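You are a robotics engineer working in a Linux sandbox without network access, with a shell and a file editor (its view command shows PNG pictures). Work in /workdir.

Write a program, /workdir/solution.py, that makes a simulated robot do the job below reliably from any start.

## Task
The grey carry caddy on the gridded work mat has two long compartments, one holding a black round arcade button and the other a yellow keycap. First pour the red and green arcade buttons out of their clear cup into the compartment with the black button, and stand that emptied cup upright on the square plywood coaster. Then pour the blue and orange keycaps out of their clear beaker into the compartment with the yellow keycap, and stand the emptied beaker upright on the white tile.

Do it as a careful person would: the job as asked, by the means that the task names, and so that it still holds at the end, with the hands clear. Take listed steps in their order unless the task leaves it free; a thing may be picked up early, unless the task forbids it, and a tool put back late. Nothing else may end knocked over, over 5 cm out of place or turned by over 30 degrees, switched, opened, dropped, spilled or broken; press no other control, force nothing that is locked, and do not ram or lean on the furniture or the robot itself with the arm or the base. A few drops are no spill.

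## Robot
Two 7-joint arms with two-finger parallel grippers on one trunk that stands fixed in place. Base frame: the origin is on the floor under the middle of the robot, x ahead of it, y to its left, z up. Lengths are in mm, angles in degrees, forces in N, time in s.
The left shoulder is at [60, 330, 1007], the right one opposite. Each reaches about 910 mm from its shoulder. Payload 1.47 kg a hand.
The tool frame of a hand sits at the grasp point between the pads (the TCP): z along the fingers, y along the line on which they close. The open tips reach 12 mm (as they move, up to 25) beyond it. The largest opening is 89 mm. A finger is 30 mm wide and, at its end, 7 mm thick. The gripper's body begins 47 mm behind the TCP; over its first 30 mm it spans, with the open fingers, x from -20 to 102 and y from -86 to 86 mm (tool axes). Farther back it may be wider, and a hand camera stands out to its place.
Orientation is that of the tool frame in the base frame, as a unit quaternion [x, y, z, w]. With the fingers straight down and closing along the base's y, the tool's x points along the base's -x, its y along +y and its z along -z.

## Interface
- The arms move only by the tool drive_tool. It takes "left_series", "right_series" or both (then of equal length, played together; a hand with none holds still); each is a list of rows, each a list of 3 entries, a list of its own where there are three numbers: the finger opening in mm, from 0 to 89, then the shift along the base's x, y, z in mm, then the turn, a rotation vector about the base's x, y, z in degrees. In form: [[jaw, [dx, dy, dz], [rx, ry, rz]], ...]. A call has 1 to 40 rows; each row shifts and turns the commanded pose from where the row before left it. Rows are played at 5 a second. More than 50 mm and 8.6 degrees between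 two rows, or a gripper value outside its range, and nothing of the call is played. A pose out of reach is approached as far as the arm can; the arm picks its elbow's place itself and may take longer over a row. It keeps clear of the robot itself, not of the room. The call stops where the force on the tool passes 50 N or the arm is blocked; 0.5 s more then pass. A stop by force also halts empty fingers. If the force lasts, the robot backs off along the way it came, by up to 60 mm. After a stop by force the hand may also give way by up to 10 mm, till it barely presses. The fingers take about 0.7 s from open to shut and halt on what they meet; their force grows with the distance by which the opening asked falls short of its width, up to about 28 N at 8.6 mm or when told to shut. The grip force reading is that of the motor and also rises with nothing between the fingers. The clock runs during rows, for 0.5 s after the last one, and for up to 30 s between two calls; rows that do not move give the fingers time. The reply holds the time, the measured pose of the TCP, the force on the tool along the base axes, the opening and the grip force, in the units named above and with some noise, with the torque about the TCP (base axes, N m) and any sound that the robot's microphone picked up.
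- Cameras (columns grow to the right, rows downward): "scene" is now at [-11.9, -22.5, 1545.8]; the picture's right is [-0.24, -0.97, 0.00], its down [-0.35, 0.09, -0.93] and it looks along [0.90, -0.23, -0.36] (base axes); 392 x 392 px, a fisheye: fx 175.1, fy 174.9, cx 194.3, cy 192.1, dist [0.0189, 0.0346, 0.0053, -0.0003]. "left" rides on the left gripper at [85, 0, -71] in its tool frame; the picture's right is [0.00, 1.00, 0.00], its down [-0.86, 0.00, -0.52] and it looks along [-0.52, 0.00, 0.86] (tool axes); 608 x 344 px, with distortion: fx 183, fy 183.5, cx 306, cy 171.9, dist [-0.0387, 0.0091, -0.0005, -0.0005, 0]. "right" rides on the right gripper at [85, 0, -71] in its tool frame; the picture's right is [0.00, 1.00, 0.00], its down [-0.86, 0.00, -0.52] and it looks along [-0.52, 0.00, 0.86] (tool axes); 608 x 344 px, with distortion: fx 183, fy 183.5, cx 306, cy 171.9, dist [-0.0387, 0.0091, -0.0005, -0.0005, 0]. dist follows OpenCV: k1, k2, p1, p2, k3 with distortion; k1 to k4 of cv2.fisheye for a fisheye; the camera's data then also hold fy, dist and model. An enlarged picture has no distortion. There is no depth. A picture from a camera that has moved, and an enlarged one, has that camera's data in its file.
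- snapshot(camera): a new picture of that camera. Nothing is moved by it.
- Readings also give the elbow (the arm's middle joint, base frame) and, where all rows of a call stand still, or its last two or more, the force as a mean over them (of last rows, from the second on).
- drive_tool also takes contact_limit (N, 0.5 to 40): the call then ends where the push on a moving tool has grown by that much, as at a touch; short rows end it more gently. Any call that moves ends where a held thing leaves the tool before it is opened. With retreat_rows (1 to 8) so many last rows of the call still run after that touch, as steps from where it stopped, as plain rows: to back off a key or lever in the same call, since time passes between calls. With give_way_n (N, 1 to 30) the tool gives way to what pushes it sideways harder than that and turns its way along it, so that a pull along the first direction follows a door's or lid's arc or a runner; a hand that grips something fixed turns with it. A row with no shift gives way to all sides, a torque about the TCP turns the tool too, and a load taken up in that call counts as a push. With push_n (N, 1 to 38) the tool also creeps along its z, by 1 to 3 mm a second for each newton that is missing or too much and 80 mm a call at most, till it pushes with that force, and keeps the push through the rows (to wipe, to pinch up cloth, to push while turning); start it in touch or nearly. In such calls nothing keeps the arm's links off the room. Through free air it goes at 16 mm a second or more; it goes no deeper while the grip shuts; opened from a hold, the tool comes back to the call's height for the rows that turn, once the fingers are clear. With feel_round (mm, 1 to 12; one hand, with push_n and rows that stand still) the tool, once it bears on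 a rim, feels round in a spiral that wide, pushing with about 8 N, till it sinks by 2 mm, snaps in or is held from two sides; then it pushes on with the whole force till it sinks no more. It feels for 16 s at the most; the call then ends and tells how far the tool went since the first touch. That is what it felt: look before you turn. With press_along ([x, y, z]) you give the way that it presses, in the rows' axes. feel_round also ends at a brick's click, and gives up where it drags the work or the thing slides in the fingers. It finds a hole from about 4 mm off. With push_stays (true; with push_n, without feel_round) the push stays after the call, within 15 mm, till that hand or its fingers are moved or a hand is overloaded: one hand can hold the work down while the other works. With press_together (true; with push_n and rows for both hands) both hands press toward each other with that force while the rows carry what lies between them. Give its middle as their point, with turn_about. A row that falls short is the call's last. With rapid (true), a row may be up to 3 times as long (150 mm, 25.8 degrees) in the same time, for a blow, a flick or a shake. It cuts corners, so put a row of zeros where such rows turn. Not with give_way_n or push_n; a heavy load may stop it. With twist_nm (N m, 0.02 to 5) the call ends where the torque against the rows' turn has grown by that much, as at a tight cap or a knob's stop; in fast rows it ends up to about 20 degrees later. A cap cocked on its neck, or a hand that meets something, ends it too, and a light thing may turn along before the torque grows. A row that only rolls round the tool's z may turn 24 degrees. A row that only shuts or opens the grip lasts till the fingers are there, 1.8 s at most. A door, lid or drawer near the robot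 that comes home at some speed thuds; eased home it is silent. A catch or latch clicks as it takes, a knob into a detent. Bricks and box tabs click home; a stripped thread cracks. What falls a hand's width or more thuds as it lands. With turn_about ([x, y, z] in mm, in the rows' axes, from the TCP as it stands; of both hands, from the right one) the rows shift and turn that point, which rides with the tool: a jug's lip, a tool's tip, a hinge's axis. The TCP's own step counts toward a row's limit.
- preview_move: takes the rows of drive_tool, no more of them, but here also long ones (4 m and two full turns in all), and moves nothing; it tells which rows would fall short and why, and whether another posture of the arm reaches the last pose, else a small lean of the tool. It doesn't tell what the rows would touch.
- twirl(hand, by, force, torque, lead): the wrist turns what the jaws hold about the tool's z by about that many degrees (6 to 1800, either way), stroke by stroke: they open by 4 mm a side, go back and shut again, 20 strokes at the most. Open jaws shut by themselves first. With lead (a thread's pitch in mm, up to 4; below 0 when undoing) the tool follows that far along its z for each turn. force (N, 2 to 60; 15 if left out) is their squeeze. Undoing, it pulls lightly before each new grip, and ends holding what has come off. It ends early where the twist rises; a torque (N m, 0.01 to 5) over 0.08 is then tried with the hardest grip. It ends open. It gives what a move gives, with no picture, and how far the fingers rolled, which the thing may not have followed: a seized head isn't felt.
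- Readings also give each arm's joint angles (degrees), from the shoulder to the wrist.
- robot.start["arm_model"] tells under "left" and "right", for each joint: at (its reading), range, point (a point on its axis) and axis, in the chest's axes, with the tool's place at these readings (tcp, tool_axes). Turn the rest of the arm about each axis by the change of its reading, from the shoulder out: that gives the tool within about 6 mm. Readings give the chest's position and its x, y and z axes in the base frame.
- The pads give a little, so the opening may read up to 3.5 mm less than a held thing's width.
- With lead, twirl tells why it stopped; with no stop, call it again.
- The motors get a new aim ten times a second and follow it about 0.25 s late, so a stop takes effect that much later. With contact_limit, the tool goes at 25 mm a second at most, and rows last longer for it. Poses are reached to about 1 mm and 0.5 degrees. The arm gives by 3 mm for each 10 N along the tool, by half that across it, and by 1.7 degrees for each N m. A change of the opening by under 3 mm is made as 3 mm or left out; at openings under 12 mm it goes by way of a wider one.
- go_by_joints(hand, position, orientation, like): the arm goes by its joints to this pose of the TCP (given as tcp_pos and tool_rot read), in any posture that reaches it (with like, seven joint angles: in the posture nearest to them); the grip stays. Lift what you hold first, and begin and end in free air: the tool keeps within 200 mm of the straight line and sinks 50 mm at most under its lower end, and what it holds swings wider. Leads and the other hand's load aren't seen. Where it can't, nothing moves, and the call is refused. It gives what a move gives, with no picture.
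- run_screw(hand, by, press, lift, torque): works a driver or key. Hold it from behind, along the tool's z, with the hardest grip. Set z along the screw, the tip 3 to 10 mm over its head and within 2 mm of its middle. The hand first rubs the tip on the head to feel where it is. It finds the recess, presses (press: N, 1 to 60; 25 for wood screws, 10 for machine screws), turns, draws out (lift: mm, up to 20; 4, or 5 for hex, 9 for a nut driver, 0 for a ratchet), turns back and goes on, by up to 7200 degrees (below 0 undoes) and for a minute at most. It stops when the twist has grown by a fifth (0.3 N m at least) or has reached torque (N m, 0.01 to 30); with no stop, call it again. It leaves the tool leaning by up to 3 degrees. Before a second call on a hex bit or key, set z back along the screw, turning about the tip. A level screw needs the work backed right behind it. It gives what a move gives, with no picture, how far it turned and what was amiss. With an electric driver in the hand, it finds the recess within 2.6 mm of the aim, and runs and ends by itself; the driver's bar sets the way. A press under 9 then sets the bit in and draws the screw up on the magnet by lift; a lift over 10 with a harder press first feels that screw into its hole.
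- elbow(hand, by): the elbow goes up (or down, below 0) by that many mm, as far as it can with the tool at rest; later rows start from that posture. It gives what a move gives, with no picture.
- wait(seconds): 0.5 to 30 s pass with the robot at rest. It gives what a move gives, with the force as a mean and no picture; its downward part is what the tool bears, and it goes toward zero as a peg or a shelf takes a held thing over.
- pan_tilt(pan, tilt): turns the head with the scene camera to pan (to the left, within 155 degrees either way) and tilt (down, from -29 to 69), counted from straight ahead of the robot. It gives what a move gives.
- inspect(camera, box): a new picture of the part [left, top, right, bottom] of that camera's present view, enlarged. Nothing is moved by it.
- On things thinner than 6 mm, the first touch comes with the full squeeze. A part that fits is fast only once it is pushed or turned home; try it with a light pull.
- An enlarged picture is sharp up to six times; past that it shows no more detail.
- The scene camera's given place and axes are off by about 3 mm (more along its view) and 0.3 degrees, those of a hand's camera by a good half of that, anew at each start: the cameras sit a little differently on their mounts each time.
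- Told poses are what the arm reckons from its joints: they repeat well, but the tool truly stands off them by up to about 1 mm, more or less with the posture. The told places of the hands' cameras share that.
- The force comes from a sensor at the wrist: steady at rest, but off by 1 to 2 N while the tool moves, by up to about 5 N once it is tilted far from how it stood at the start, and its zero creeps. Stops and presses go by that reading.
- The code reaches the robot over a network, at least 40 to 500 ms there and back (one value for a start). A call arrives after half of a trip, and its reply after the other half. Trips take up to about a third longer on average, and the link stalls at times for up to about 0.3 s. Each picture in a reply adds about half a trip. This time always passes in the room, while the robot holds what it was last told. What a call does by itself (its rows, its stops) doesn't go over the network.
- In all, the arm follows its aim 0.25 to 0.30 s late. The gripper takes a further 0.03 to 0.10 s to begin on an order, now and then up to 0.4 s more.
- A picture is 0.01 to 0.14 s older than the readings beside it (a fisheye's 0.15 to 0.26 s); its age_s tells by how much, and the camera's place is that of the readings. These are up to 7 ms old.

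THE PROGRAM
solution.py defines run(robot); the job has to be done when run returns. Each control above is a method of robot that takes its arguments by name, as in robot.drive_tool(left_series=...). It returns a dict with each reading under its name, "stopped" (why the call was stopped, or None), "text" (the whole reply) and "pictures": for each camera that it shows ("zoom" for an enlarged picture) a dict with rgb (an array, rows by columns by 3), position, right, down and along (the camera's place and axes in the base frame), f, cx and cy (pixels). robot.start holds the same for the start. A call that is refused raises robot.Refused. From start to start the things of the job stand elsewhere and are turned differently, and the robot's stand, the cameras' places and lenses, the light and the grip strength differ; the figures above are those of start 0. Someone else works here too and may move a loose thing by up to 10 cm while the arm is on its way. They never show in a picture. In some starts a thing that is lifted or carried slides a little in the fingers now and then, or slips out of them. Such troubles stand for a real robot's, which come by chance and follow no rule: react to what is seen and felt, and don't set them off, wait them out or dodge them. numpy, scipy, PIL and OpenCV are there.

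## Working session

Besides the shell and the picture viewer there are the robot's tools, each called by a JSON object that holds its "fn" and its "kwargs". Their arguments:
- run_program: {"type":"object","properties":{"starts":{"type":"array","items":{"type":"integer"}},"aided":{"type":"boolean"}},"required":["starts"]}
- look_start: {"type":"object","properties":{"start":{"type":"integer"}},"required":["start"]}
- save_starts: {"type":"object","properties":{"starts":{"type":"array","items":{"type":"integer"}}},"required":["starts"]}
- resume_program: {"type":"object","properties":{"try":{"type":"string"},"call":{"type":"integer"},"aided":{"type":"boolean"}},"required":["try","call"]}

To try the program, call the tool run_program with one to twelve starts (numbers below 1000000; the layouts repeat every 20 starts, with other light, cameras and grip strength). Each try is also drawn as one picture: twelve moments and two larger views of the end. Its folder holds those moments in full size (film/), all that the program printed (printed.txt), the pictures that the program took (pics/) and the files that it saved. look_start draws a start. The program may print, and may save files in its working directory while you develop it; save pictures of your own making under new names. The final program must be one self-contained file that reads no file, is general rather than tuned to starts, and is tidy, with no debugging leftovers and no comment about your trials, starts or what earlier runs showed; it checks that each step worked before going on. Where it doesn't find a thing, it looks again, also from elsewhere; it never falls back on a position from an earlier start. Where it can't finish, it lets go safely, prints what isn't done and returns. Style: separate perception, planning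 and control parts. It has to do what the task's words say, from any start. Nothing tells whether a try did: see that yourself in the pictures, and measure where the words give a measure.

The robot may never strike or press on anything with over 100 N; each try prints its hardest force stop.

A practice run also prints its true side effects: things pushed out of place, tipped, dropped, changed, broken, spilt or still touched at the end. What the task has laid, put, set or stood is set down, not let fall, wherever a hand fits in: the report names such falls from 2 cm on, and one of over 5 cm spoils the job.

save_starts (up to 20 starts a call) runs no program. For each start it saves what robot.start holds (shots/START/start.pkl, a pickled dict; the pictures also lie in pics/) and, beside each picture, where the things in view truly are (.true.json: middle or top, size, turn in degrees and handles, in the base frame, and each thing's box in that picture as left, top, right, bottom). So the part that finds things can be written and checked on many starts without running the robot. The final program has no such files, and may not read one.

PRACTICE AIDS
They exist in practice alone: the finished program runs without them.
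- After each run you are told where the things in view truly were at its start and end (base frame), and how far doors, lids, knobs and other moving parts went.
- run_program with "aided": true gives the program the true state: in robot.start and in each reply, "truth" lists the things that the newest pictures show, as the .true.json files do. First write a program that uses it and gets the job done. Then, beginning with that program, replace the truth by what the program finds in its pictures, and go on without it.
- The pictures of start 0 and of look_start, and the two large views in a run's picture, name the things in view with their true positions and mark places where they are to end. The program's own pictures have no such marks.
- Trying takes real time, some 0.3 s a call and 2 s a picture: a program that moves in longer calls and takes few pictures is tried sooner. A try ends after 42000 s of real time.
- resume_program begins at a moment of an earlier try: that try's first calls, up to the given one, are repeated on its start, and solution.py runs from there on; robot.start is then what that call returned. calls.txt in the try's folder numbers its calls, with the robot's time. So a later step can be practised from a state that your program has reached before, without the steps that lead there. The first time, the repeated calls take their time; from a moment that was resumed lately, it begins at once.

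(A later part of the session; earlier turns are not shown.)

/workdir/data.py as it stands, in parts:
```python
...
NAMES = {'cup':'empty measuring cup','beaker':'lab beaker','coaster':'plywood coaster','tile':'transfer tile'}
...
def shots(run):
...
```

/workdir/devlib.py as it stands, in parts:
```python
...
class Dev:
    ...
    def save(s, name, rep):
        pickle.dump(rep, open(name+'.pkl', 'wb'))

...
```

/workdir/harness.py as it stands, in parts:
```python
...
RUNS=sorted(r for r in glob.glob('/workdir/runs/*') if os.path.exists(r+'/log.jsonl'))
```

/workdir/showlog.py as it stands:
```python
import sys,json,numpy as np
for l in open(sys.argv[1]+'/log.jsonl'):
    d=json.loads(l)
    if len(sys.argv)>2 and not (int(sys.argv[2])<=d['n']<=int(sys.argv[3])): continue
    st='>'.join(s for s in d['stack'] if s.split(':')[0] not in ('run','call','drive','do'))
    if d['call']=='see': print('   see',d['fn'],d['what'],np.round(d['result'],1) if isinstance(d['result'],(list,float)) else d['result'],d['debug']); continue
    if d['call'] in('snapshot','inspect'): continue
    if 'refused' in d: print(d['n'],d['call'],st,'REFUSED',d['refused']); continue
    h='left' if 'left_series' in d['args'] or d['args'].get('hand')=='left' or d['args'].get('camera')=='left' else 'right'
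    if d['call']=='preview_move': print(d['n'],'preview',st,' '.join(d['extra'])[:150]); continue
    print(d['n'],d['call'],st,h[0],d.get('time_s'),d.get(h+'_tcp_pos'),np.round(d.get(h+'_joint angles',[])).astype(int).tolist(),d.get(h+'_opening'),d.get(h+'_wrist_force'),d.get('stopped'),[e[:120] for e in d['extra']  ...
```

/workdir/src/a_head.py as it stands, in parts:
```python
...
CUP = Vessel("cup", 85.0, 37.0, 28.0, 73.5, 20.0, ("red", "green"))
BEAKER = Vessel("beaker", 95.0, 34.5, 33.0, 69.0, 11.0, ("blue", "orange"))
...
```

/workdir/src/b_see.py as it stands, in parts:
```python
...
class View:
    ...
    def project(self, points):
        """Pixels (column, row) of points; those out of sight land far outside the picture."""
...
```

```bash
cd /workdir && cat src/d_control.py
```

```text
# ======================================================================================
# Control
# ======================================================================================

ATTEMPTS = 5
SQUEEZE = 16.0          # how far under a vessel's width the fingers are told to close
LEAST_DEPTH = 6.0       # a vessel held nearer to its rim than this is put down and gripped anew
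TOUCH = 3.0             # the push, in N, that counts as a touch
HEAD_BOX = [96, 96, 296, 296]
CLOSE_LOOKS = ((55.0, 15.0), (68.0, 15.0), (50.0, -35.0), (50.0, 65.0))   # elevation, and turn toward the middle
LOOK_PLACES = (-120.0, -10.0)   # places along a compartment from which a hand looks into it
Vantage = namedtuple("Vantage", "pan tilt ahead inward")
VANTAGES = (Vantage(0.0, 45.0, 0.0, 0.0), Vantage(20.0, 40.0, 0.0, 180.0),
            Vantage(-20.0, 40.0, 120.0, -60.0), Vantage(0.0, 58.0, -60.0, -150.0))


class Trouble(Exception):
    """A step did not go as it should."""


class Lost(Trouble):
    """A thing was not seen from anywhere."""


class Link:
    """The robot, together with its latest readings."""

    def __init__(self, robot):
        self.robot, self.readings = robot, dict(robot.start)

    def call(self, control, **arguments):
        try:
            reply = getattr(self.robot, control)(**arguments)
        except self.robot.Refused as refusal:
            raise Trouble(f"{control} was refused: {refusal}") from refusal
        self.readings.update(reply)
        return reply

    def view(self, camera):
        return View(self.call("snapshot", camera=camera)["pictures"][camera], camera != "scene")

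    def enlarged(self, camera, box):
        return View(self.call("inspect", camera=camera, box=box)["pictures"]["zoom"])


class Hand:
    """One arm with its gripper and camera."""

    def __init__(self, link, side):
        self.link, self.side, self.arm = link, side, Arm(link.robot.start, side)
        self.jaw, self.vessel, self.hold = OPEN, None, None

    def reading(self, name):
        return self.link.readings[f"{self.side}_{name}"]

    @property
    def pose(self):
        return Pose(np.array(self.reading("tcp_pos")), Rotation.from_quat(self.reading("tool_rot")).as_matrix())

    @property
    def load(self):
        """The pose of the held vessel's foot."""
        return Pose(self.pose.p + self.pose.R @ self.hold.p, self.pose.R @ self.hold.R)

    @property
    def upright(self):
        return self.load.R[2, 2] > 0.9

    @property
    def secure(self):
        """Whether the vessel is held upright in the usual way, and by more than its very rim."""
        axis = self.hold.R[:, 2]
        usual = axis @ usual_hold(self.vessel).R[:, 2] > 0.9
        return self.upright and usual and self.vessel.height + self.hold.p @ axis >= LEAST_DEPTH

    @property
    def parked(self):
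        return np.linalg.norm(self.pose.p - lookout_pose(self.arm).p) < 20.0

    def planner(self, scene):
        balls = load_balls(self.vessel, self.hold) if self.vessel else hand_balls(OPEN)
        return Planner(self.arm, scene, self.pose, self.reading("joint angles"), balls)

    def rows(self, path, step, turn_step):
        rows = []
        for first, second in itertools.pairwise([self.pose] + path):
            shift, twist = second.p - first.p, turn_between(first.R, second.R)
            count = int(max(np.linalg.norm(shift) / step, np.linalg.norm(twist) / turn_step)) + 1
            rows += [[self.jaw, (shift / count).tolist(), (twist / count).tolist()]] * count
        return rows

    def move(self, path, step=30.0, turn_step=6.0, **options):
        """Drive through the poses with the load kept in hand; returns why it stopped early, if it did."""
        rows, stopped = self.rows(path, step, turn_step), None
        while rows and not stopped:
            stopped = self.link.call("drive_tool", **{f"{self.side}_series": rows[:40]}, **options)["stopped"]
            rows = rows[40:]
            if self.vessel and not self.grips(self.vessel):
                name, self.vessel = self.vessel.name, None
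                raise Trouble(f"the {name} is no longer between the fingers")
        return stopped

    def follow(self, path, **options):
        """Drive through the poses, and make sure that the last is reached."""
        stopped = self.move(path, **options)
        if stopped:
            raise Trouble(f"the {self.side} hand was stopped ({stopped})")
        if np.linalg.norm(self.pose.p - path[-1].p) > 12.0:
            raise Trouble(f"the {self.side} hand fell short of its aim")

    def feel_way(self, path):
        """Drive slowly through the poses, where nothing ought to be touched."""
        self.follow(path, step=8.0, contact_limit=TOUCH + 2.0)

    def reachable(self, paths):
        """The first of the ranked paths that the robot itself finds in reach."""
        for path in paths[:8]:
            rows = self.rows(path, 250.0, 60.0)
            if "every row is in reach" in self.link.call("preview_move", **{f"{self.side}_series": rows})["text"]:
                return path
        raise Trouble(f"there is no free way for the {self.side} hand")

    def go_by_joints(self, pose):
        self.link.call("go_by_joints", hand=self.side, position=pose.p.tolist(),
                       orientation=Rotation.from_matrix(pose.R).as_quat().tolist(),
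                       like=self.arm.easy_posture(pose).tolist())

    def centre_wrist(self):
        """Roll the hand to the middle of its last joint's range."""
        roll = -self.arm.inward * self.reading("joint angles")[-1]
        self.follow([Pose(self.pose.p, self.pose.R @ turn_matrix(roll * UP))])

    def set_jaw(self, opening):
        self.jaw = opening
        self.link.call("drive_tool", **{f"{self.side}_series": [[opening, [0.0] * 3, [0.0] * 3]] * 3})

    def grips(self, vessel):
        return -12.0 < self.reading("opening") - vessel.width < 5.0 and self.reading("opening") > self.jaw + 3.0

    def grip(self, vessel, hold):
        self.set_jaw(vessel.width - SQUEEZE)
        if not self.grips(vessel):
            raise Trouble(f"the fingers did not close on the {vessel.name}")
        self.vessel, self.hold = vessel, hold

    def let_go(self):
        """Open the fingers and draw them back the way they point."""
        self.vessel = None
        self.set_jaw(OPEN)
        if self.reading("opening") < OPEN - 4.0:
            self.set_jaw(OPEN)
        self.move([backed_off(self.pose, STAND_OFF)], step=15.0)

    def view(self):
        return self.link.view(self.side)

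    def view_with_load(self):
        """A picture, from which the vessel's seat in the fingers is measured anew."""
        view = self.view()
        self.hold = find_hold(view, self.vessel, self.pose, self.hold)
        return view

    def check_hold(self):
        self.view_with_load()
        if not self.secure:
            raise Trouble(f"the {self.vessel.name} has slid too far in the fingers")


class Job:
    """The steps of the job, each with its check."""

    def __init__(self, robot):
        self.link, self.scene = Link(robot), Scene()
        self.hands = [Hand(self.link, side) for side in ("left", "right")]
        self.poured, self.stood, self.origins = set(), set(), {}

    # ---- looking round

    def overview(self, vantage):
        """Pictures of the bench from the head and from each parked hand."""
        self.link.call("pan_tilt", pan=vantage.pan, tilt=vantage.tilt)
        views = [self.link.enlarged("scene", HEAD_BOX)]
        for hand in (hand for hand in self.hands if hand.parked):
            if vantage.ahead or vantage.inward:
                hand.move([lookout_pose(hand.arm, vantage.ahead, vantage.inward)])
            views.append(hand.view())
            if not hand.parked:
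                hand.move([lookout_pose(hand.arm)])
        return views

    def search(self, name, finder, first=()):
        """What the finder finds, in the first sets of views or else from one vantage after another."""
        for views in itertools.chain(first, map(self.overview, VANTAGES)):
            found = finder(views)
            if found is not None:
                return found
        raise Lost(f"the {name} was not found")

    def locate_caddy(self, first=()):
        """Find the caddy; the place from the first and fullest look is kept unless it has clearly moved."""
        caddy = self.search("caddy", lambda views: find_caddy(views, self.scene.table), first)
        if self.scene.caddy is None or caddy.shift_from(self.scene.caddy) > 16.0:
            self.scene.caddy = caddy

    def locate_pad(self, pad, first=()):
        self.scene.pads[pad] = self.search(pad.name, lambda views: find_pad(views, pad, self.scene.caddy), first)

    def locate_filled(self, vessel, first=()):
        table = self.scene.table
        self.scene.vessels[vessel] = self.search(vessel.name, lambda views: find_filled(views, vessel, table), first)

    def locate_compartments(self, views):
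        """Tell the compartments apart, by the head's view or else by looking into each with a hand."""
        caddy = self.scene.caddy
        black = find_black_side(views, caddy)
        if black is None:
            black = find_black_side([self.look_into(side, LOOK_PLACES[0]) for side in (1, -1)], caddy)
        if black is None:
            raise Trouble("the black button and the yellow keycap were not found in the caddy")
        self.scene.compartments = {"black": black, "yellow": -black}

    def look_into(self, side, along):
        """An enlarged picture of a compartment's floor."""
        caddy = self.scene.caddy
        hand = self.hand_for(caddy.to_base((0.0, side * Caddy.HALF_WIDTH, 0.0)))
        hand.follow(hand.reachable(hand.planner(self.scene).to_compartment_view(side, along)))
        corners = caddy.to_base(lattice((-170.0, 170.0), (0.0, side * 120.0), (0.0, 30.0)))
        view = self.link.enlarged(hand.side, hand.view().box(corners))
        self.park(hand)
        return view

    def close_views(self, hand, point):
        """Close views of what stands at a point, from one side after another, each taken when it is asked for."""
        for elevation, offset in CLOSE_LOOKS:
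            try:
                path = hand.reachable(hand.planner(self.scene).to_close_view(point + 35.0 * UP, elevation, offset))
            except Trouble:
                continue
            hand.follow(path)
            yield hand.view()

    def survey(self):
        """Measure the bench's height and find all things of the job."""
        pairs = []
        for hand in self.hands:
            hand.go_by_joints(lookout_pose(hand.arm, inward=180.0))
            inner = hand.view()
            hand.follow([lookout_pose(hand.arm)])
            pairs.append((inner, hand.view()))
        self.scene.table = find_table(pairs)
        self.link.call("pan_tilt", pan=VANTAGES[0].pan, tilt=VANTAGES[0].tilt)
        views = [self.link.enlarged("scene", HEAD_BOX), *pairs[0], *pairs[1]]
        self.locate_caddy([views])
        for task in TASKS:
            self.locate_filled(task.vessel, [views])
            self.locate_pad(task.pad, [views])
        self.locate_compartments(views[:1])

    def hand_for(self, point):
        return self.hands[0 if point[1] > self.scene.caddy.centre[1] else 1]

    def park(self, hand):
        """Take an empty hand up and away, to its lookout."""
        if not hand.parked:
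            lookout = lookout_pose(hand.arm)
            hand.move([at_height(hand.pose, max(hand.pose.p[2], lookout.p[2] - 60.0))])
            hand.go_by_joints(lookout)

    # ---- picking up

    def approach(self, hand, task):
        """Bring the open fingers round the vessel, looking on the way; False if it was not where expected."""
        vessel, aim = task.vessel, self.scene.vessels[task.vessel]
        path = hand.reachable(hand.planner(self.scene).to_grasp(vessel))
        hand.follow(path[:-1])
        grasp = path[-1]
        for way, tolerance in ((STAND_OFF, 25.0), (55.0, 9.0), (0.0, 9.0)):
            if way < STAND_OFF:
                hand.feel_way([backed_off(grasp, way)])
            foot = find_filled([hand.view()], vessel, self.scene.table, aim)
            if foot is None:
                raise Trouble(f"the {vessel.name} is not where it was")
            self.scene.vessels[vessel] = foot
            if level_gap(foot, aim) > tolerance:
                hand.follow([backed_off(grasp, STAND_OFF)], step=15.0)
                return False
            grasp, aim = shifted(grasp, foot - aim), foot
        return True

    def find_loose(self, hand, task):
        """The pose of a vessel that has left the fingers, standing or lying, from a look at it from all sides."""
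        scene, vessel = self.scene, task.vessel
        for place in (scene.vessels[vessel], self.origins[vessel], scene.pads[task.pad]):
            views = list(self.close_views(hand, place))
            foot = find_standing(views, vessel, place, 140.0)
            if foot is not None:
                return Pose(foot, np.eye(3))
            lying = find_lying(views, vessel, scene.caddy, place, 170.0)
            if lying is not None:
                middle = lying.p + vessel.height / 2 * lying.R[:, 2] - vessel.rim * UP
                lying = find_lying(list(self.close_views(hand, middle)), vessel, scene.caddy, middle, 60.0)
            if lying is not None:
                return lying
        raise Lost(f"the {vessel.name} is not seen on the bench")

    def stand_up(self, hand, vessel, lying):
        """Pick up a vessel that lies on its side, and stand it where it stood at first."""
        hand.centre_wrist()
        paths = hand.planner(self.scene).to_lying_grasp(vessel, lying, self.origins[vessel])
        *way_there, grasp, lifted, _ = hand.reachable(paths)
        hand.follow(way_there)
        hand.feel_way([grasp])
        hand.grip(vessel, hold_of(lying, grasp))
        del self.scene.vessels[vessel]
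        hand.follow([lifted], step=10.0)
        self.withdraw(hand)

    def approach_again(self, hand, task):
        """Bring the open fingers round a vessel that has left them; False if it had to be stood up first."""
        vessel, found = task.vessel, self.find_loose(hand, task)
        self.scene.vessels[vessel] = found.p
        self.park(hand)
        if found.R[2, 2] < 0.5:
            self.stand_up(hand, vessel, found)
            return False
        path = hand.reachable(hand.planner(self.scene).to_grasp(vessel))
        hand.follow(path[:-1])
        hand.feel_way(path[-1:])
        return True

    def pick_up(self, hand, task):
        vessel = task.vessel
        approach = self.approach_again if vessel in self.origins else self.approach
        if not any(approach(hand, task) for _ in range(ATTEMPTS)):
            raise Trouble(f"the {vessel.name} could not be reached")
        hand.grip(vessel, usual_hold(vessel))
        self.origins.setdefault(vessel, self.scene.vessels.pop(vessel))
        hand.follow([shifted(hand.pose, 40.0 * UP)], step=10.0)
        hand.check_hold()

    # ---- pouring

    def carry(self, hand, leg):
        """Follow a part of a path; False if the caddy or the vessel's seat turn out to have changed."""
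        caddy, hold = self.scene.caddy, hand.hold
        hand.follow(leg)
        hand.check_hold()
        self.locate_caddy()
        return self.scene.caddy is caddy and np.linalg.norm(hand.hold.p - hold.p) < 8.0

    def bring_over(self, hand, task, tilt):
        """Carry the vessel over its compartment; returns the poses that tip it, the present one first."""
        side = self.scene.compartments[task.marker]
        for _ in range(ATTEMPTS):
            path = hand.reachable(hand.planner(self.scene).to_pour(task.vessel, hand.hold, side, tilt))
            if self.carry(hand, path[:1]) and self.carry(hand, path[1:3]):
                return path[2:]
        raise Trouble(f"the {task.vessel.name} could not be brought over its compartment")

    def tip(self, hand, poses, shakes):
        """Tip the vessel through the poses, and back the same way from wherever it got."""
        try:
            hand.follow(poses[1:], turn_step=4.0)
            if shakes:
                hand.follow([shifted(poses[-1], -12.0 * hand.load.R[:, 2]), poses[-1]] * shakes)
            self.link.call("wait", seconds=1.0)
        finally:
            if hand.vessel:
                upright = hand.load.R[2, 2]
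                passed = [pose for pose in poses[1:] if (pose.R @ hand.hold.R)[2, 2] > upright + 0.05]
                hand.follow(passed[::-1] + poses[:1])

    def pour(self, hand, task):
        for tilt, shakes in ((125, 0), (140, 3), (125, 6)):
            self.tip(hand, self.bring_over(hand, task, tilt), shakes)
            if not holds_pieces(hand.view_with_load(), task.vessel, hand.load):
                self.poured.add(task)
                return
        raise Trouble(f"a piece stays in the {task.vessel.name}")

    def missing_pieces(self, task):
        """The colours of the poured pieces that looks into the compartment do not show."""
        side, missing = self.scene.compartments[task.marker], task.vessel.contents
        for along in LOOK_PLACES:
            if missing:
                view = self.look_into(side, along)
                missing = [colour for colour in missing if piece_evidence(view, self.scene.caddy, side, colour) < 0.1]
        return missing

    # ---- setting down

    def hover_over(self, hand, pad):
        """Bring the vessel just over the pad's middle; False if the pad was not where expected."""
        aim = self.scene.pads[pad]
        path = hand.reachable(hand.planner(self.scene).to_set_down(hand.hold, aim))
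        hand.follow(path[:-1])
        spot = find_pad([hand.view_with_load()], pad, self.scene.caddy, aim)
        if spot is None or level_gap(spot, aim) > 15.0:
            hand.follow([backed_off(hand.pose, 70.0)], step=15.0)
            self.locate_pad(pad, [[hand.view_with_load()]])
            return False
        self.scene.pads[pad] = spot
        hand.follow([pose_holding(hand.hold, spot + LAST_GAP * UP, azimuth_of(path[-1]))], step=15.0)
        return True

    def set_down(self, hand, spot):
        """Lower the vessel till it touches, and only then let go."""
        vessel, above = hand.vessel, hand.pose
        touched = hand.move([shifted(above, -(LAST_GAP + 15.0) * UP)], step=2.0, contact_limit=TOUCH)
        if not touched or hand.load.p[2] > spot[2] + 12.0:
            hand.follow([above], step=15.0)
            raise Trouble(f"the {vessel.name} did not touch down where it should")
        self.scene.vessels[vessel] = spot
        hand.let_go()

    def stand(self, hand, task):
        if not any(self.hover_over(hand, task.pad) for _ in range(ATTEMPTS)):
            raise Trouble(f"the {task.pad.name} could not be reached")
        self.set_down(hand, self.scene.pads[task.pad])
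        self.confirm_standing(hand, task, [hand.view()])

    def confirm_standing(self, hand, task, first=()):
        """Make sure that the vessel is seen upright and wholly on its pad."""
        scene, vessel, pad = self.scene, task.vessel, task.pad
        self.stood.discard(task)
        for view in itertools.chain(first, self.close_views(hand, scene.pads[pad])):
            spot = find_pad([view], pad, scene.caddy, scene.pads[pad])
            if spot is not None:
                scene.pads[pad] = spot
            foot = find_standing([view], vessel, scene.pads[pad], 30.0)
            if foot is not None and level_gap(foot, scene.pads[pad]) < pad.side / 2 - vessel.foot:
                scene.vessels[vessel] = foot
                self.stood.add(task)
                return
        raise Trouble(f"the {vessel.name} is not seen standing on the {pad.name}")

    # ---- the whole job

    def advance(self, hand, task):
        """Take the steps of a task that are still to be taken."""
        if task in self.stood:
            self.confirm_standing(hand, task)
        else:
            if not hand.vessel:
                self.pick_up(hand, task)
            if task not in self.poured:
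                self.pour(hand, task)
            self.stand(hand, task)
        self.park(hand)

    def recover(self, hand, task):
        """After a trouble: get the hand clear, and look again at what may have changed."""
        if hand.vessel and hand.secure:
            hand.move([shifted(hand.pose, 30.0 * UP)], step=15.0)
        else:
            if not hand.vessel and task.vessel not in self.scene.vessels:
                self.scene.vessels[task.vessel] = np.append(hand.load.p[:2], self.scene.table)
            self.withdraw(hand)
        self.locate_caddy()
        if task.vessel not in self.origins:
            self.locate_filled(task.vessel)

    def do(self, task):
        """Do a task or, if it is done already, make sure that its vessel still stands."""
        hand = self.hand_for(self.scene.vessels[task.vessel])
        for attempt in range(1, ATTEMPTS + 1):
            try:
                if attempt > 1:
                    self.recover(hand, task)
                return self.advance(hand, task)
            except Trouble as trouble:
                if attempt == ATTEMPTS or isinstance(trouble, Lost):
                    raise
                print(f"Trying again, because {trouble}.")

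    def withdraw(self, hand):
        """Put back what the hand still holds, and take the hand away."""
        if hand.vessel:
            spot = self.origins[hand.vessel]
            if not hand.upright:
                hand.follow(hand.reachable(hand.planner(self.scene).to_upright(hand.hold, spot)))
            hand.follow(hand.reachable(hand.planner(self.scene).to_set_down(hand.hold, spot))[:-1])
            self.set_down(hand, spot)
        elif not hand.parked:
            hand.let_go()
        self.park(hand)

    def report(self):
        for task in TASKS:
            if task not in self.poured:
                print(f"Not done: pouring the {task.vessel.name} into the compartment with the {task.marker} piece.")
            if task not in self.stood:
                print(f"Not done: standing the {task.vessel.name} on the {task.pad.name}.")


def run(robot):
    job = Job(robot)
    try:
        job.survey()
        for task in TASKS:
            job.do(task)
            for colour in job.missing_pieces(task):
                print(f"Not done: the {colour} piece is not seen in the compartment with the {task.marker} one.")
        for task in TASKS[:-1]:
            job.do(task)
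    except Trouble as trouble:
        print(f"Giving up, because {trouble}.")
        for hand in job.hands:
            try:
                job.withdraw(hand)
            except Trouble as further:
                print(f"The {hand.side} hand stays where it is, because {further}.")
    job.report()
```

```bash
cd /workdir && cat src/z_dev.py src/fault_b.py src/fault_c.py /tmp/tl.py sl.sh; ls runs | tail -30
```

```text
# ---- development wrapper
import json, sys, traceback
TRUTH = {}
class Recorder:
    def __init__(s, robot):
        s.r, s.start, s.Refused, s.n = robot, robot.start, robot.Refused, 0
        s.log = open('log.jsonl', 'w'); s.note(robot.start)
    def note(s, rep):
        for t in rep.get('truth') or []:
            if t['name'] == 'caddy':
                both = sorted([u for u in rep['truth'] if u['name'] == 'caddy'], key=lambda u: u['top'][1])
                if len(both) == 2: TRUTH['caddy'] = dict(enumerate(both))
            else: TRUTH[t['name']] = t
    def __getattr__(s, name):
        def call(**kw):
            s.n += 1
            stack = [f'{f.name}:{f.lineno}' for f in traceback.extract_stack()[:-2] if f.filename == __file__ or 'solution' in f.filename]
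            try: rep = getattr(s.r, name)(**kw)
            except s.Refused as e:
                s.log.write(json.dumps(dict(n=s.n, call=name, stack=stack, refused=str(e))) + '\n'); s.log.flush(); raise
            s.note(rep)
            d = {k: v for k, v in rep.items() if k not in ('pictures', 'text')}
            d['extra'] = [l for l in rep['text'].split('\n') if not l.startswith(('left_', 'right_', 'chest', 'head', 'time_s', 'stopped')) and 'joints allow' not in l]
            d.update(n=s.n, call=name, stack=stack, args={k: (len(v) if 'series' in k else v) for k, v in kw.items()}, cams=list(rep.get('pictures') or {}))
            s.log.write(json.dumps(d, default=lambda o: np.asarray(o).tolist()) + '\n'); s.log.flush()
            return rep
        return call
DEBUG = {}
def _traced(name):
    f = globals()[name]
    def g(*a, **k):
        DEBUG.clear(); r = f(*a, **k)
        v = r.p if isinstance(r, Pose) else np.r_[r.centre, r.yaw] if isinstance(r, Caddy) else r
        what = [getattr(x, 'name', x) for x in a if isinstance(x, (Vessel, Pad, str, int))]
        REC.log.write(json.dumps(dict(n=REC.n, call='see', fn=name, what=what, result=v, debug=DEBUG, stack=[], args={}), default=lambda o: np.asarray(o).tolist()) + '\n')
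        return r
    globals()[name] = g
for _n in ('find_table', 'find_caddy', 'find_pad', 'find_filled', 'find_standing', 'find_lying', 'find_hold', 'holds_pieces', 'find_black_side', 'piece_evidence'): _traced(_n)
_run = run
def run(robot):
    global REC
    REC = Recorder(robot)
    try: _run(REC)
    finally: REC.log.close()

# ---- injected faults: loose holds, drops, a pad that is gone
STATE = {}
_survey, _vwl, _fpad, _grip = Job.survey, Hand.view_with_load, find_pad, Hand.grip
MODES = {620: 0, 700: 1, 742: 2}
def survey(self):
    _survey(self); x = self.scene.caddy.centre[0]
    STATE.update(job=self, mode=MODES[min(MODES, key=lambda k: abs(k - x))], looks={}, grips={})
    print('FAULT mode', STATE['mode'])
def drop(hand):
    print('FAULT drop', hand.vessel.name, 'from', hand.load.p.round())
    hand.link.call('drive_tool', **{f'{hand.side}_series': [[89., [0.] * 3, [0.] * 3]] * 3})
    hand.link.call('drive_tool', **{f'{hand.side}_series': [[89., [0.] * 3, [0.] * 3]] * 3})
def grip(self, vessel):
    n = STATE['grips'][vessel] = STATE['grips'].get(vessel, 0) + 1
    if STATE['mode'] == 0 and n == 1:
        print('FAULT high grip'); self.move([shifted(self.pose, 22.0 * UP)], step=10.0)
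    _grip(self, vessel)
def view_with_load(self):
    view = _vwl(self)
    where = [f.name for f in traceback.extract_stack() if f.name in ('hover_over', 'pick_up')]
    if where:
        key = (self.vessel.name, where[0]); n = STATE['looks'][key] = STATE['looks'].get(key, 0) + 1
        if (STATE['mode'], *key, n) in ((1, 'cup', 'hover_over', 1), (1, 'beaker', 'pick_up', 1), (1, 'beaker', 'hover_over', 1), (2, 'cup', 'pick_up', 1)):
            drop(self); self.jaw = OPEN
    return view
def find_pad(views, pad, *a, **k):
    return None if STATE.get('mode') == 2 and pad == TILE else _fpad(views, pad, *a, **k)
Job.survey, Hand.view_with_load, Hand.grip = survey, view_with_load, grip

# ---- injected faults: each vessel is dropped once from a height, filled or emptied
import zlib
STATE = {}
_survey, _move = Job.survey, Hand.move
def survey(self):
    _survey(self); rng = np.random.default_rng(zlib.crc32(self.link.robot.start['pictures']['scene']['rgb'].tobytes()))
    STATE.update(job=self, rng=rng, when={t.vessel: rng.choice(['carry', 'hover_over']) for t in TASKS})
def move(self, path, step=30.0, turn_step=6.0, **options):
    names = [f.name for f in traceback.extract_stack()]
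    if self.vessel and STATE['when'].get(self.vessel) in names:
        job, rng = STATE['job'], STATE['rng']; rows = self.rows(path, step, turn_step)
        pos = self.pose.p + np.cumsum([r[1] for r in rows], axis=0)
        ok = np.flatnonzero((Caddy.beyond_rim(job.scene.caddy.to_own(pos)) > 65) & (pos[:, 2] > 960))
        if len(ok):
            k = rng.choice(ok); print('FAULT drop', self.vessel.name, STATE['when'].pop(self.vessel), pos[k].round())
            rows = [[r[0] if i < k else self.vessel.width + 3., r[1], r[2]] for i, r in enumerate(rows[:k + 3])]
            self.link.call('drive_tool', **{f'{self.side}_series': rows}); self.vessel = None
            raise Trouble('of a forced drop')
    return _move(self, path, step, turn_step, **options)
Job.survey, Hand.move = survey, move
import sys; sys.path.insert(0,'/workdir')
from harness import *
import cv2
tiles=[]
for r in RUNS:
    if any(k in r for k in sys.argv[1:]):
        sh=[s for s in shots(r) if 'close_views' in s['stack'] and 'confirm_standing' not in s['stack']]
        groups=[]
        for s in sh:
            if groups and len(groups[-1])<(3 if s['cam']=='left' and groups[-1][0]['n']+12>=0 and any(b['n']-a['n']>6 for a,b in zip(groups[-1],groups[-1][1:])) else 4) and groups[-1][-1]['cam']==s['cam'] and s['n']-groups[-1][-1]['n']<13: groups[-1].append(s)
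            else: groups.append([s])
        for g in groups:
            v=CUP if g[0]['cam']=='right' else BEAKER; t=g[-1]['T'][NAMES[v.name]][0]; c=np.array(t['centre'])
            views=[V(s) for s in g]; near=np.r_[c[:2]+(30,-40),813.]; t0=time.time()
            f=find_lying(views,v,near,140.); d=dict(DEBUG); d.pop('each',0); f=f and (f.p,f.R[:,2]); t1=time.time()-t0
            find_standing(views,v,near,140.)
            print(r[14:],g[0]['n'],len(g),v.name,t['yaw'],t['tilt'],d,None if f is None else f[0]+f[1]*v.height/2-c,'standing',DEBUG['score'][1],f'{t1:.1f}s')
            if f is not None:
                row=[]
                for w in (views+views)[:4]:
                    im=np.clip(w.rgb,0,255).astype(np.uint8); px=w.project(vessel_outline(v,f[0][None],f[1][None],w.eye)[0])[0]; m=px.mean(0)
                    M=np.array([[2,0,100-2*m[0]],[0,2,100-2*m[1]]]); im=cv2.warpAffine(im,M,(200,200),flags=cv2.INTER_CUBIC)
                    p=w.project((f[0]+f[1]*v.height)[None])[0]@M[:,:2].T+M[:,2]; cv2.circle(im,tuple(p.astype(int).tolist()),2,(0,255,0),-1); row.append(im)
                tiles.append(np.hstack(row))
if len(tiles)%2: tiles.append(tiles[0]*0)
Image.fromarray(np.vstack([np.hstack(tiles[k:k+2]) for k in range(0,len(tiles),2)])).save('/workdir/view/a.png')
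#!/bin/bash
python3 showlog.py $@ | grep -v "preview\|pan_tilt" | sed -E 's/(advance|collect):[0-9]+>//; s/>move:[0-9]+//; s/:[0-9]+//g; s/<genexpr>>//; s/\[-?[0-9]+(, -?[0-9]+){6}\]//; s/drive_tool //; s/; the commanded pose is now the measured one//; s/ None \[\]//' | cut -c1-200
013_start44
013_start45
013_start48
013_start50
013_start52
014_start45
014_start52
014_start53
015_start12
015_start13
015_start5
016_start54
016_start55
016_start56
016_start57
016_start58
016_start59
016_start60
016_start61
016_start62
016_start63
016_start64
016_start65
017_start59
017_start62
017_start64
018_start1
018_start12
018_start4
018_start8
```

```bash
cd /workdir && cat harness.py; for s in 4 8; do echo == $s; cat runs/018_start$s/printed.txt; ./sl.sh runs/018_start$s | grep -n "find_lying\|find_standing" | cut -c1-220; done; echo; cat runs/018_start12/printed.txt;  cat runs/018_start1/printed.txt
```

```text
import time
from data import *
DEBUG={}
exec(open('/workdir/src/a_head.py').read()+open('/workdir/src/b_see.py').read()+open('/workdir/src/c_plan.py').read())
np.set_printoptions(precision=1,suppress=True,linewidth=220)
def V(s): return View(s.pic(), s['cam']!='scene' and not s['zoom'])
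def tcaddy(s): return np.r_[np.mean([t['top'][:2] for t in s['T']['caddy']],axis=0),813]
def tpos(s,thing): return np.array(s['T'][NAMES[thing.name]][0]['centre'])
RUNS=sorted(r for r in glob.glob('/workdir/runs/*') if os.path.exists(r+'/log.jsonl'))
== 4
FAULT drop cup hover_over [ 688. -162.  987.]
Trying again, because of a forced drop.
FAULT drop beaker carry [665. 337. 973.]
Trying again, because of a forced drop.
Trying again, because the fingers did not close on the beaker.
Trying again, because the fingers did not close on the beaker.
Trying again, because the fingers did not close on the beaker.
Giving up, because the fingers did not close on the beaker.
Not done: pouring the beaker into the compartment with the yellow piece.
Not done: standing the beaker on the tile.
47:   see find_standing ['cup'] None {'score': [1.0, 0.18], 'each': [0.2, 0.38, 0.07, 0.07]}
48:   see find_lying ['cup'] [ 694.1 -202.2  842. ] {'score': [1.0, 0.53], 'both': [0.53, 0.29], 'az': 294.0}
53:   see find_lying ['cup'] [ 696.1 -205.2  842. ] {'score': [1.0, 0.5], 'both': [0.5, 0.26], 'az': 294.0}
72:   see find_standing ['cup'] [ 654. -198.  814.] {'score': [1.0, 0.54], 'each': [0.54, 0.55, 0.48, 0.59]}
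88:   see find_standing ['cup'] [ 637. -359.  817.] {'score': [1.0, 0.41], 'each': [0.41]}
115:   see find_standing ['beaker'] None {'score': [1.0, 0.16], 'each': [0.07, 0.2, 0.2, 0.16]}
116:   see find_lying ['beaker'] [661.  443.4 839. ] {'score': [1.0, 0.37], 'both': [0.37, 0.28], 'az': 152.0}
121:   see find_lying ['beaker'] [598.4 441.1 839. ] {'score': [1.0, 0.45], 'both': [0.45, 0.29], 'az': 60.0}
137:   see find_standing ['beaker'] None {'score': [1.0, 0.16], 'each': [0.1, 0.3, 0.11, 0.14]}
138:   see find_lying ['beaker'] [604.1 437.6 839. ] {'score': [1.0, 0.44], 'both': [0.44, 0.32], 'az': 62.0}
143:   see find_lying ['beaker'] [599.1 441.9 839. ] {'score': [1.0, 0.49], 'both': [0.49, 0.35], 'az': 60.0}
159:   see find_standing ['beaker'] None {'score': [1.0, 0.15], 'each': [0.08, 0.27, 0.12, 0.14]}
160:   see find_lying ['beaker'] [603.3 438.  839. ] {'score': [1.0, 0.45], 'both': [0.45, 0.32], 'az': 62.0}
165:   see find_lying ['beaker'] [599.9 440.8 839. ] {'score': [1.0, 0.47], 'both': [0.47, 0.34], 'az': 60.0}
181:   see find_standing ['beaker'] None {'score': [1.0, 0.15], 'each': [0.1, 0.3, 0.07, 0.15]}
182:   see find_lying ['beaker'] [602.1 438.9 839. ] {'score': [1.0, 0.44], 'both': [0.44, 0.32], 'az': 62.0}
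187:   see find_lying ['beaker'] [599.1 441.2 839. ] {'score': [1.0, 0.47], 'both': [0.47, 0.31], 'az': 60.0}
== 8
FAULT drop cup carry [ 650. -234.  969.]
Trying again, because of a forced drop.
FAULT drop beaker hover_over [ 626.  277. 1030.]
Trying again, because of a forced drop.
Trying again, because there is no free way for the left hand.
Trying again, because there is no free way for the left hand.
Trying again, because there is no free way for the left hand.
Giving up, because there is no free way for the left hand.
Not done: standing the beaker on the tile.
35:   see find_standing ['cup'] [ 657.1 -228.8  813. ] {'score': [1.0, 0.52], 'each': [0.47, 0.56, 0.5, 0.56]}
63:   see find_standing ['cup'] [ 552.  -179.5  818. ] {'score': [1.0, 0.46], 'each': [0.46]}
102:   see find_standing ['beaker'] None {'score': [1.0, 0.21], 'each': [0.27, 0.26, 0.24, 0.08]}
103:   see find_lying ['beaker'] [761.  231.7 850. ] {'score': [1.0, 0.46], 'both': [0.46, 0.46], 'az': 170.0}
108:   see find_lying ['beaker'] [666.2 251.3 848. ] {'score': [1.0, 0.53], 'both': [0.53, 0.45], 'az': 348.0}
117:   see find_standing ['beaker'] None {'score': [1.0, 0.13], 'each': [0.21, 0.15, 0.17, -0.01]}
118:   see find_lying ['beaker'] [664.8 251.2 848. ] {'score': [1.0, 0.46], 'both': [0.46, 0.44], 'az': 348.0}
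122:   see find_lying ['beaker'] [664.8 251.2 848. ] {'score': [1.0, 0.54], 'both': [0.54, 0.44], 'az': 348.0}
131:   see find_standing ['beaker'] None {'score': [1.0, 0.12], 'each': [0.18, 0.19, 0.16, -0.04]}
132:   see find_lying ['beaker'] [665.3 251.1 846. ] {'score': [1.0, 0.46], 'both': [0.46, 0.44], 'az': 348.0}
136:   see find_lying ['beaker'] [665.3 251.1 848. ] {'score': [1.0, 0.55], 'both': [0.55, 0.44], 'az': 348.0}
145:   see find_standing ['beaker'] None {'score': [1.0, 0.13], 'each': [0.2, 0.19, 0.12, 0.02]}
146:   see find_lying ['beaker'] [665.9 251.  846. ] {'score': [1.0, 0.46], 'both': [0.46, 0.44], 'az': 348.0}
150:   see find_lying ['beaker'] [665.9 251.  848. ] {'score': [1.0, 0.55], 'both': [0.55, 0.43], 'az': 348.0}

FAULT drop cup carry [ 649. -334.  967.]
Trying again, because of a forced drop.
FAULT drop beaker hover_over [ 688.  164. 1029.]
Trying again, because of a forced drop.
FAULT drop cup carry [ 612. -332.  995.]
Trying again, because of a forced drop.
Trying again, because the beaker has slid too far in the fingers.
FAULT drop beaker hover_over [ 595.  170. 1029.]
Trying again, because of a forced drop.
Trying again, because the fingers did not close on the beaker.
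Trying again, because the fingers did not close on the beaker.
Giving up, because the fingers did not close on the beaker.
Not done: standing the beaker on the tile.
```

```bash
cd /workdir && cat data.py && cat > /tmp/tl2.py <<'EOF'
import sys; sys.path.insert(0,'/workdir')
from harness import *
import cv2, pickle, json
def groups_of(r):
    log=[json.loads(l) for l in open(r+'/log.jsonl')]
    sh=[s for s in shots(r) if 'close_views' in s['stack'] and 'confirm_standing' not in s['stack']]
    ends=sorted({l['n'] for l in log if l.get('fn') in ('find_standing','find_lying')})
    out=[]; prev=0
    for e in ends:
        g=[s for s in sh if prev<s['n']<=e]; prev=e
        if g: out.append(g)
    return out
if __name__=='__main__':
    for r in RUNS:
        for g in groups_of(r):
            v=CUP if g[0]['cam']=='right' else BEAKER; t=g[-1]['T'][NAMES[v.name]][0]
            print(r[14:],g[0]['n'],len(g),v.name,t.get('centre'),t.get('yaw'),t.get('tilt'))
EOF
python3 /tmp/tl2.py
```

```text
import json,glob,os,numpy as np
from PIL import Image
from scipy.spatial.transform import Rotation as Rot
NAMES = {'cup':'empty measuring cup','beaker':'lab beaker','coaster':'plywood coaster','tile':'transfer tile'}
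class Shot(dict):
    def pic(s):
        d=json.load(open(s['path']+'.json')); d['rgb']=np.array(Image.open(s['path']+'.png').convert('RGB'))
        for k in ('position','right','down','along'): d[k]=np.array(d[k])
        return d
def shots(run):
    files=sorted(f[:-4] for f in glob.glob(run+'/pics/*.png') if not os.path.basename(f).startswith('000') and os.path.exists(f[:-4]+'.json'))
    out=[]; state={}; T={}
    for l in open(run+'/log.jsonl'):
        d=json.loads(l); state.update({k:v for k,v in d.items() if k.startswith(('left_','right_','time'))})
        fresh={}
        for t in d.get('truth') or []: fresh.setdefault(t['name'],[]).append(t)
        for k,v in fresh.items():
            if k!='caddy' or len(v)==2: T[k]=v
        for c in d.get('cams',[]):
            if len(out)>=len(files): break
            st=[s.split(':')[0] for s in d['stack']]
            out.append(Shot(path=files[len(out)],n=d['n'],cam=d['args']['camera'],zoom=c=='zoom',stack=st,lines=d['stack'],state=dict(state),T=dict(T),fresh=fresh,run=run))
    return out
def tool(s,h=None):
    h=h or s['cam']; return np.array(s['state'][h+'_tcp_pos']),Rot.from_quat(s['state'][h+'_tool_rot']).as_matrix()
014_start53 49 4 cup [629.0, -307.0, 856.0] -95.0 0
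015_start12 64 4 cup [671.0, -462.0, 861.0] -91.0 0
015_start12 122 4 beaker [667.0, 206.0, 860.0] -7.0 0
015_start12 173 4 beaker [679.0, 339.0, 867.0] 15.0 0
015_start13 35 3 cup [696.0, -281.0, 856.0] -88.0 0
015_start5 35 4 cup [578.0, -277.0, 856.0] -89.0 0
015_start5 109 4 beaker [588.0, 259.0, 860.0] 0.0 0
017_start62 101 3 beaker [763.0, 14.0, 849.0] -97.0 90
017_start62 118 3 beaker [763.0, 14.0, 849.0] -97.0 90
017_start62 135 4 beaker [763.0, 14.0, 849.0] -97.0 90
018_start1 33 4 cup [615.0, -336.0, 856.0] -89.0 0
018_start1 117 4 beaker [628.0, 211.0, 860.0] 7.0 0
018_start1 163 4 beaker [705.0, 207.0, 847.0] -105.0 89
018_start1 175 4 beaker [705.0, 207.0, 847.0] -105.0 89
018_start1 202 4 beaker [710.0, 225.0, 847.0] -106.0 89
018_start1 214 4 beaker [710.0, 225.0, 847.0] -106.0 89
018_start1 241 4 beaker [710.0, 225.0, 847.0] -106.0 89
018_start1 253 4 beaker [710.0, 225.0, 847.0] -106.0 89
018_start12 33 4 cup [653.0, -336.0, 856.0] -90.0 0
018_start12 121 4 beaker [688.0, 149.0, 860.0] 22.0 0
018_start4 49 4 cup [714.0, -247.0, 847.0] -151.0 85
018_start4 61 4 cup [714.0, -247.0, 847.0] -151.0 85
018_start4 90 4 cup [655.0, -201.0, 856.0] -14.0 0
018_start4 146 4 beaker [751.0, 353.0, 849.0] -84.0 89
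018_start4 158 4 beaker [751.0, 353.0, 849.0] -84.0 89
018_start4 185 4 beaker [751.0, 353.0, 849.0] -84.0 89
018_start4 197 4 beaker [751.0, 353.0, 849.0] -84.0 89
018_start4 224 4 beaker [751.0, 353.0, 849.0] -84.0 89
018_start4 236 4 beaker [751.0, 353.0, 849.0] -84.0 89
018_start4 263 4 beaker [751.0, 353.0, 849.0] -84.0 89
018_start4 275 4 beaker [751.0, 353.0, 849.0] -84.0 89
018_start8 33 4 cup [656.0, -226.0, 856.0] -90.0 0
018_start8 121 4 beaker [713.0, 240.0, 850.0] 77.0 89
018_start8 133 4 beaker [713.0, 240.0, 850.0] 77.0 89
018_start8 152 4 beaker [713.0, 240.0, 850.0] 77.0 89
018_start8 164 3 beaker [713.0, 240.0, 850.0] 77.0 89
018_start8 188 4 beaker [713.0, 240.0, 850.0] 77.0 89
018_start8 200 3 beaker [713.0, 240.0, 850.0] 77.0 89
018_start8 224 4 beaker [713.0, 240.0, 850.0] 77.0 89
018_start8 236 3 beaker [713.0, 240.0, 850.0] 77.0 89
```

```bash
cd /workdir && cat > /tmp/tl3.py <<'EOF'
import sys; sys.path.insert(0,'/tmp')
from tl2 import *
rows=[]
for r,ns in (('018_start1',(163,202)),('018_start4',(146,)),('018_start8',(121,))):
    for g in groups_of('/workdir/runs/'+r):
        if g[0]['n'] in ns:
            v=BEAKER; t=g[-1]['T'][NAMES[v.name]][0]; c=np.array(t['centre'])
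            row=[]
            for s in g:
                w=V(s); im=np.clip(w.rgb,0,255).astype(np.uint8).copy(); p=w.project(c[None])[0]
                cv2.circle(im,tuple(p.astype(int).tolist()),2,(255,0,255),-1); row.append(im[:260,100:500])
            rows.append(np.hstack(row))
Image.fromarray(np.vstack(rows)).save('/workdir/view/a.png')
EOF
python3 /tmp/tl3.py
```

```text
(no output)
```

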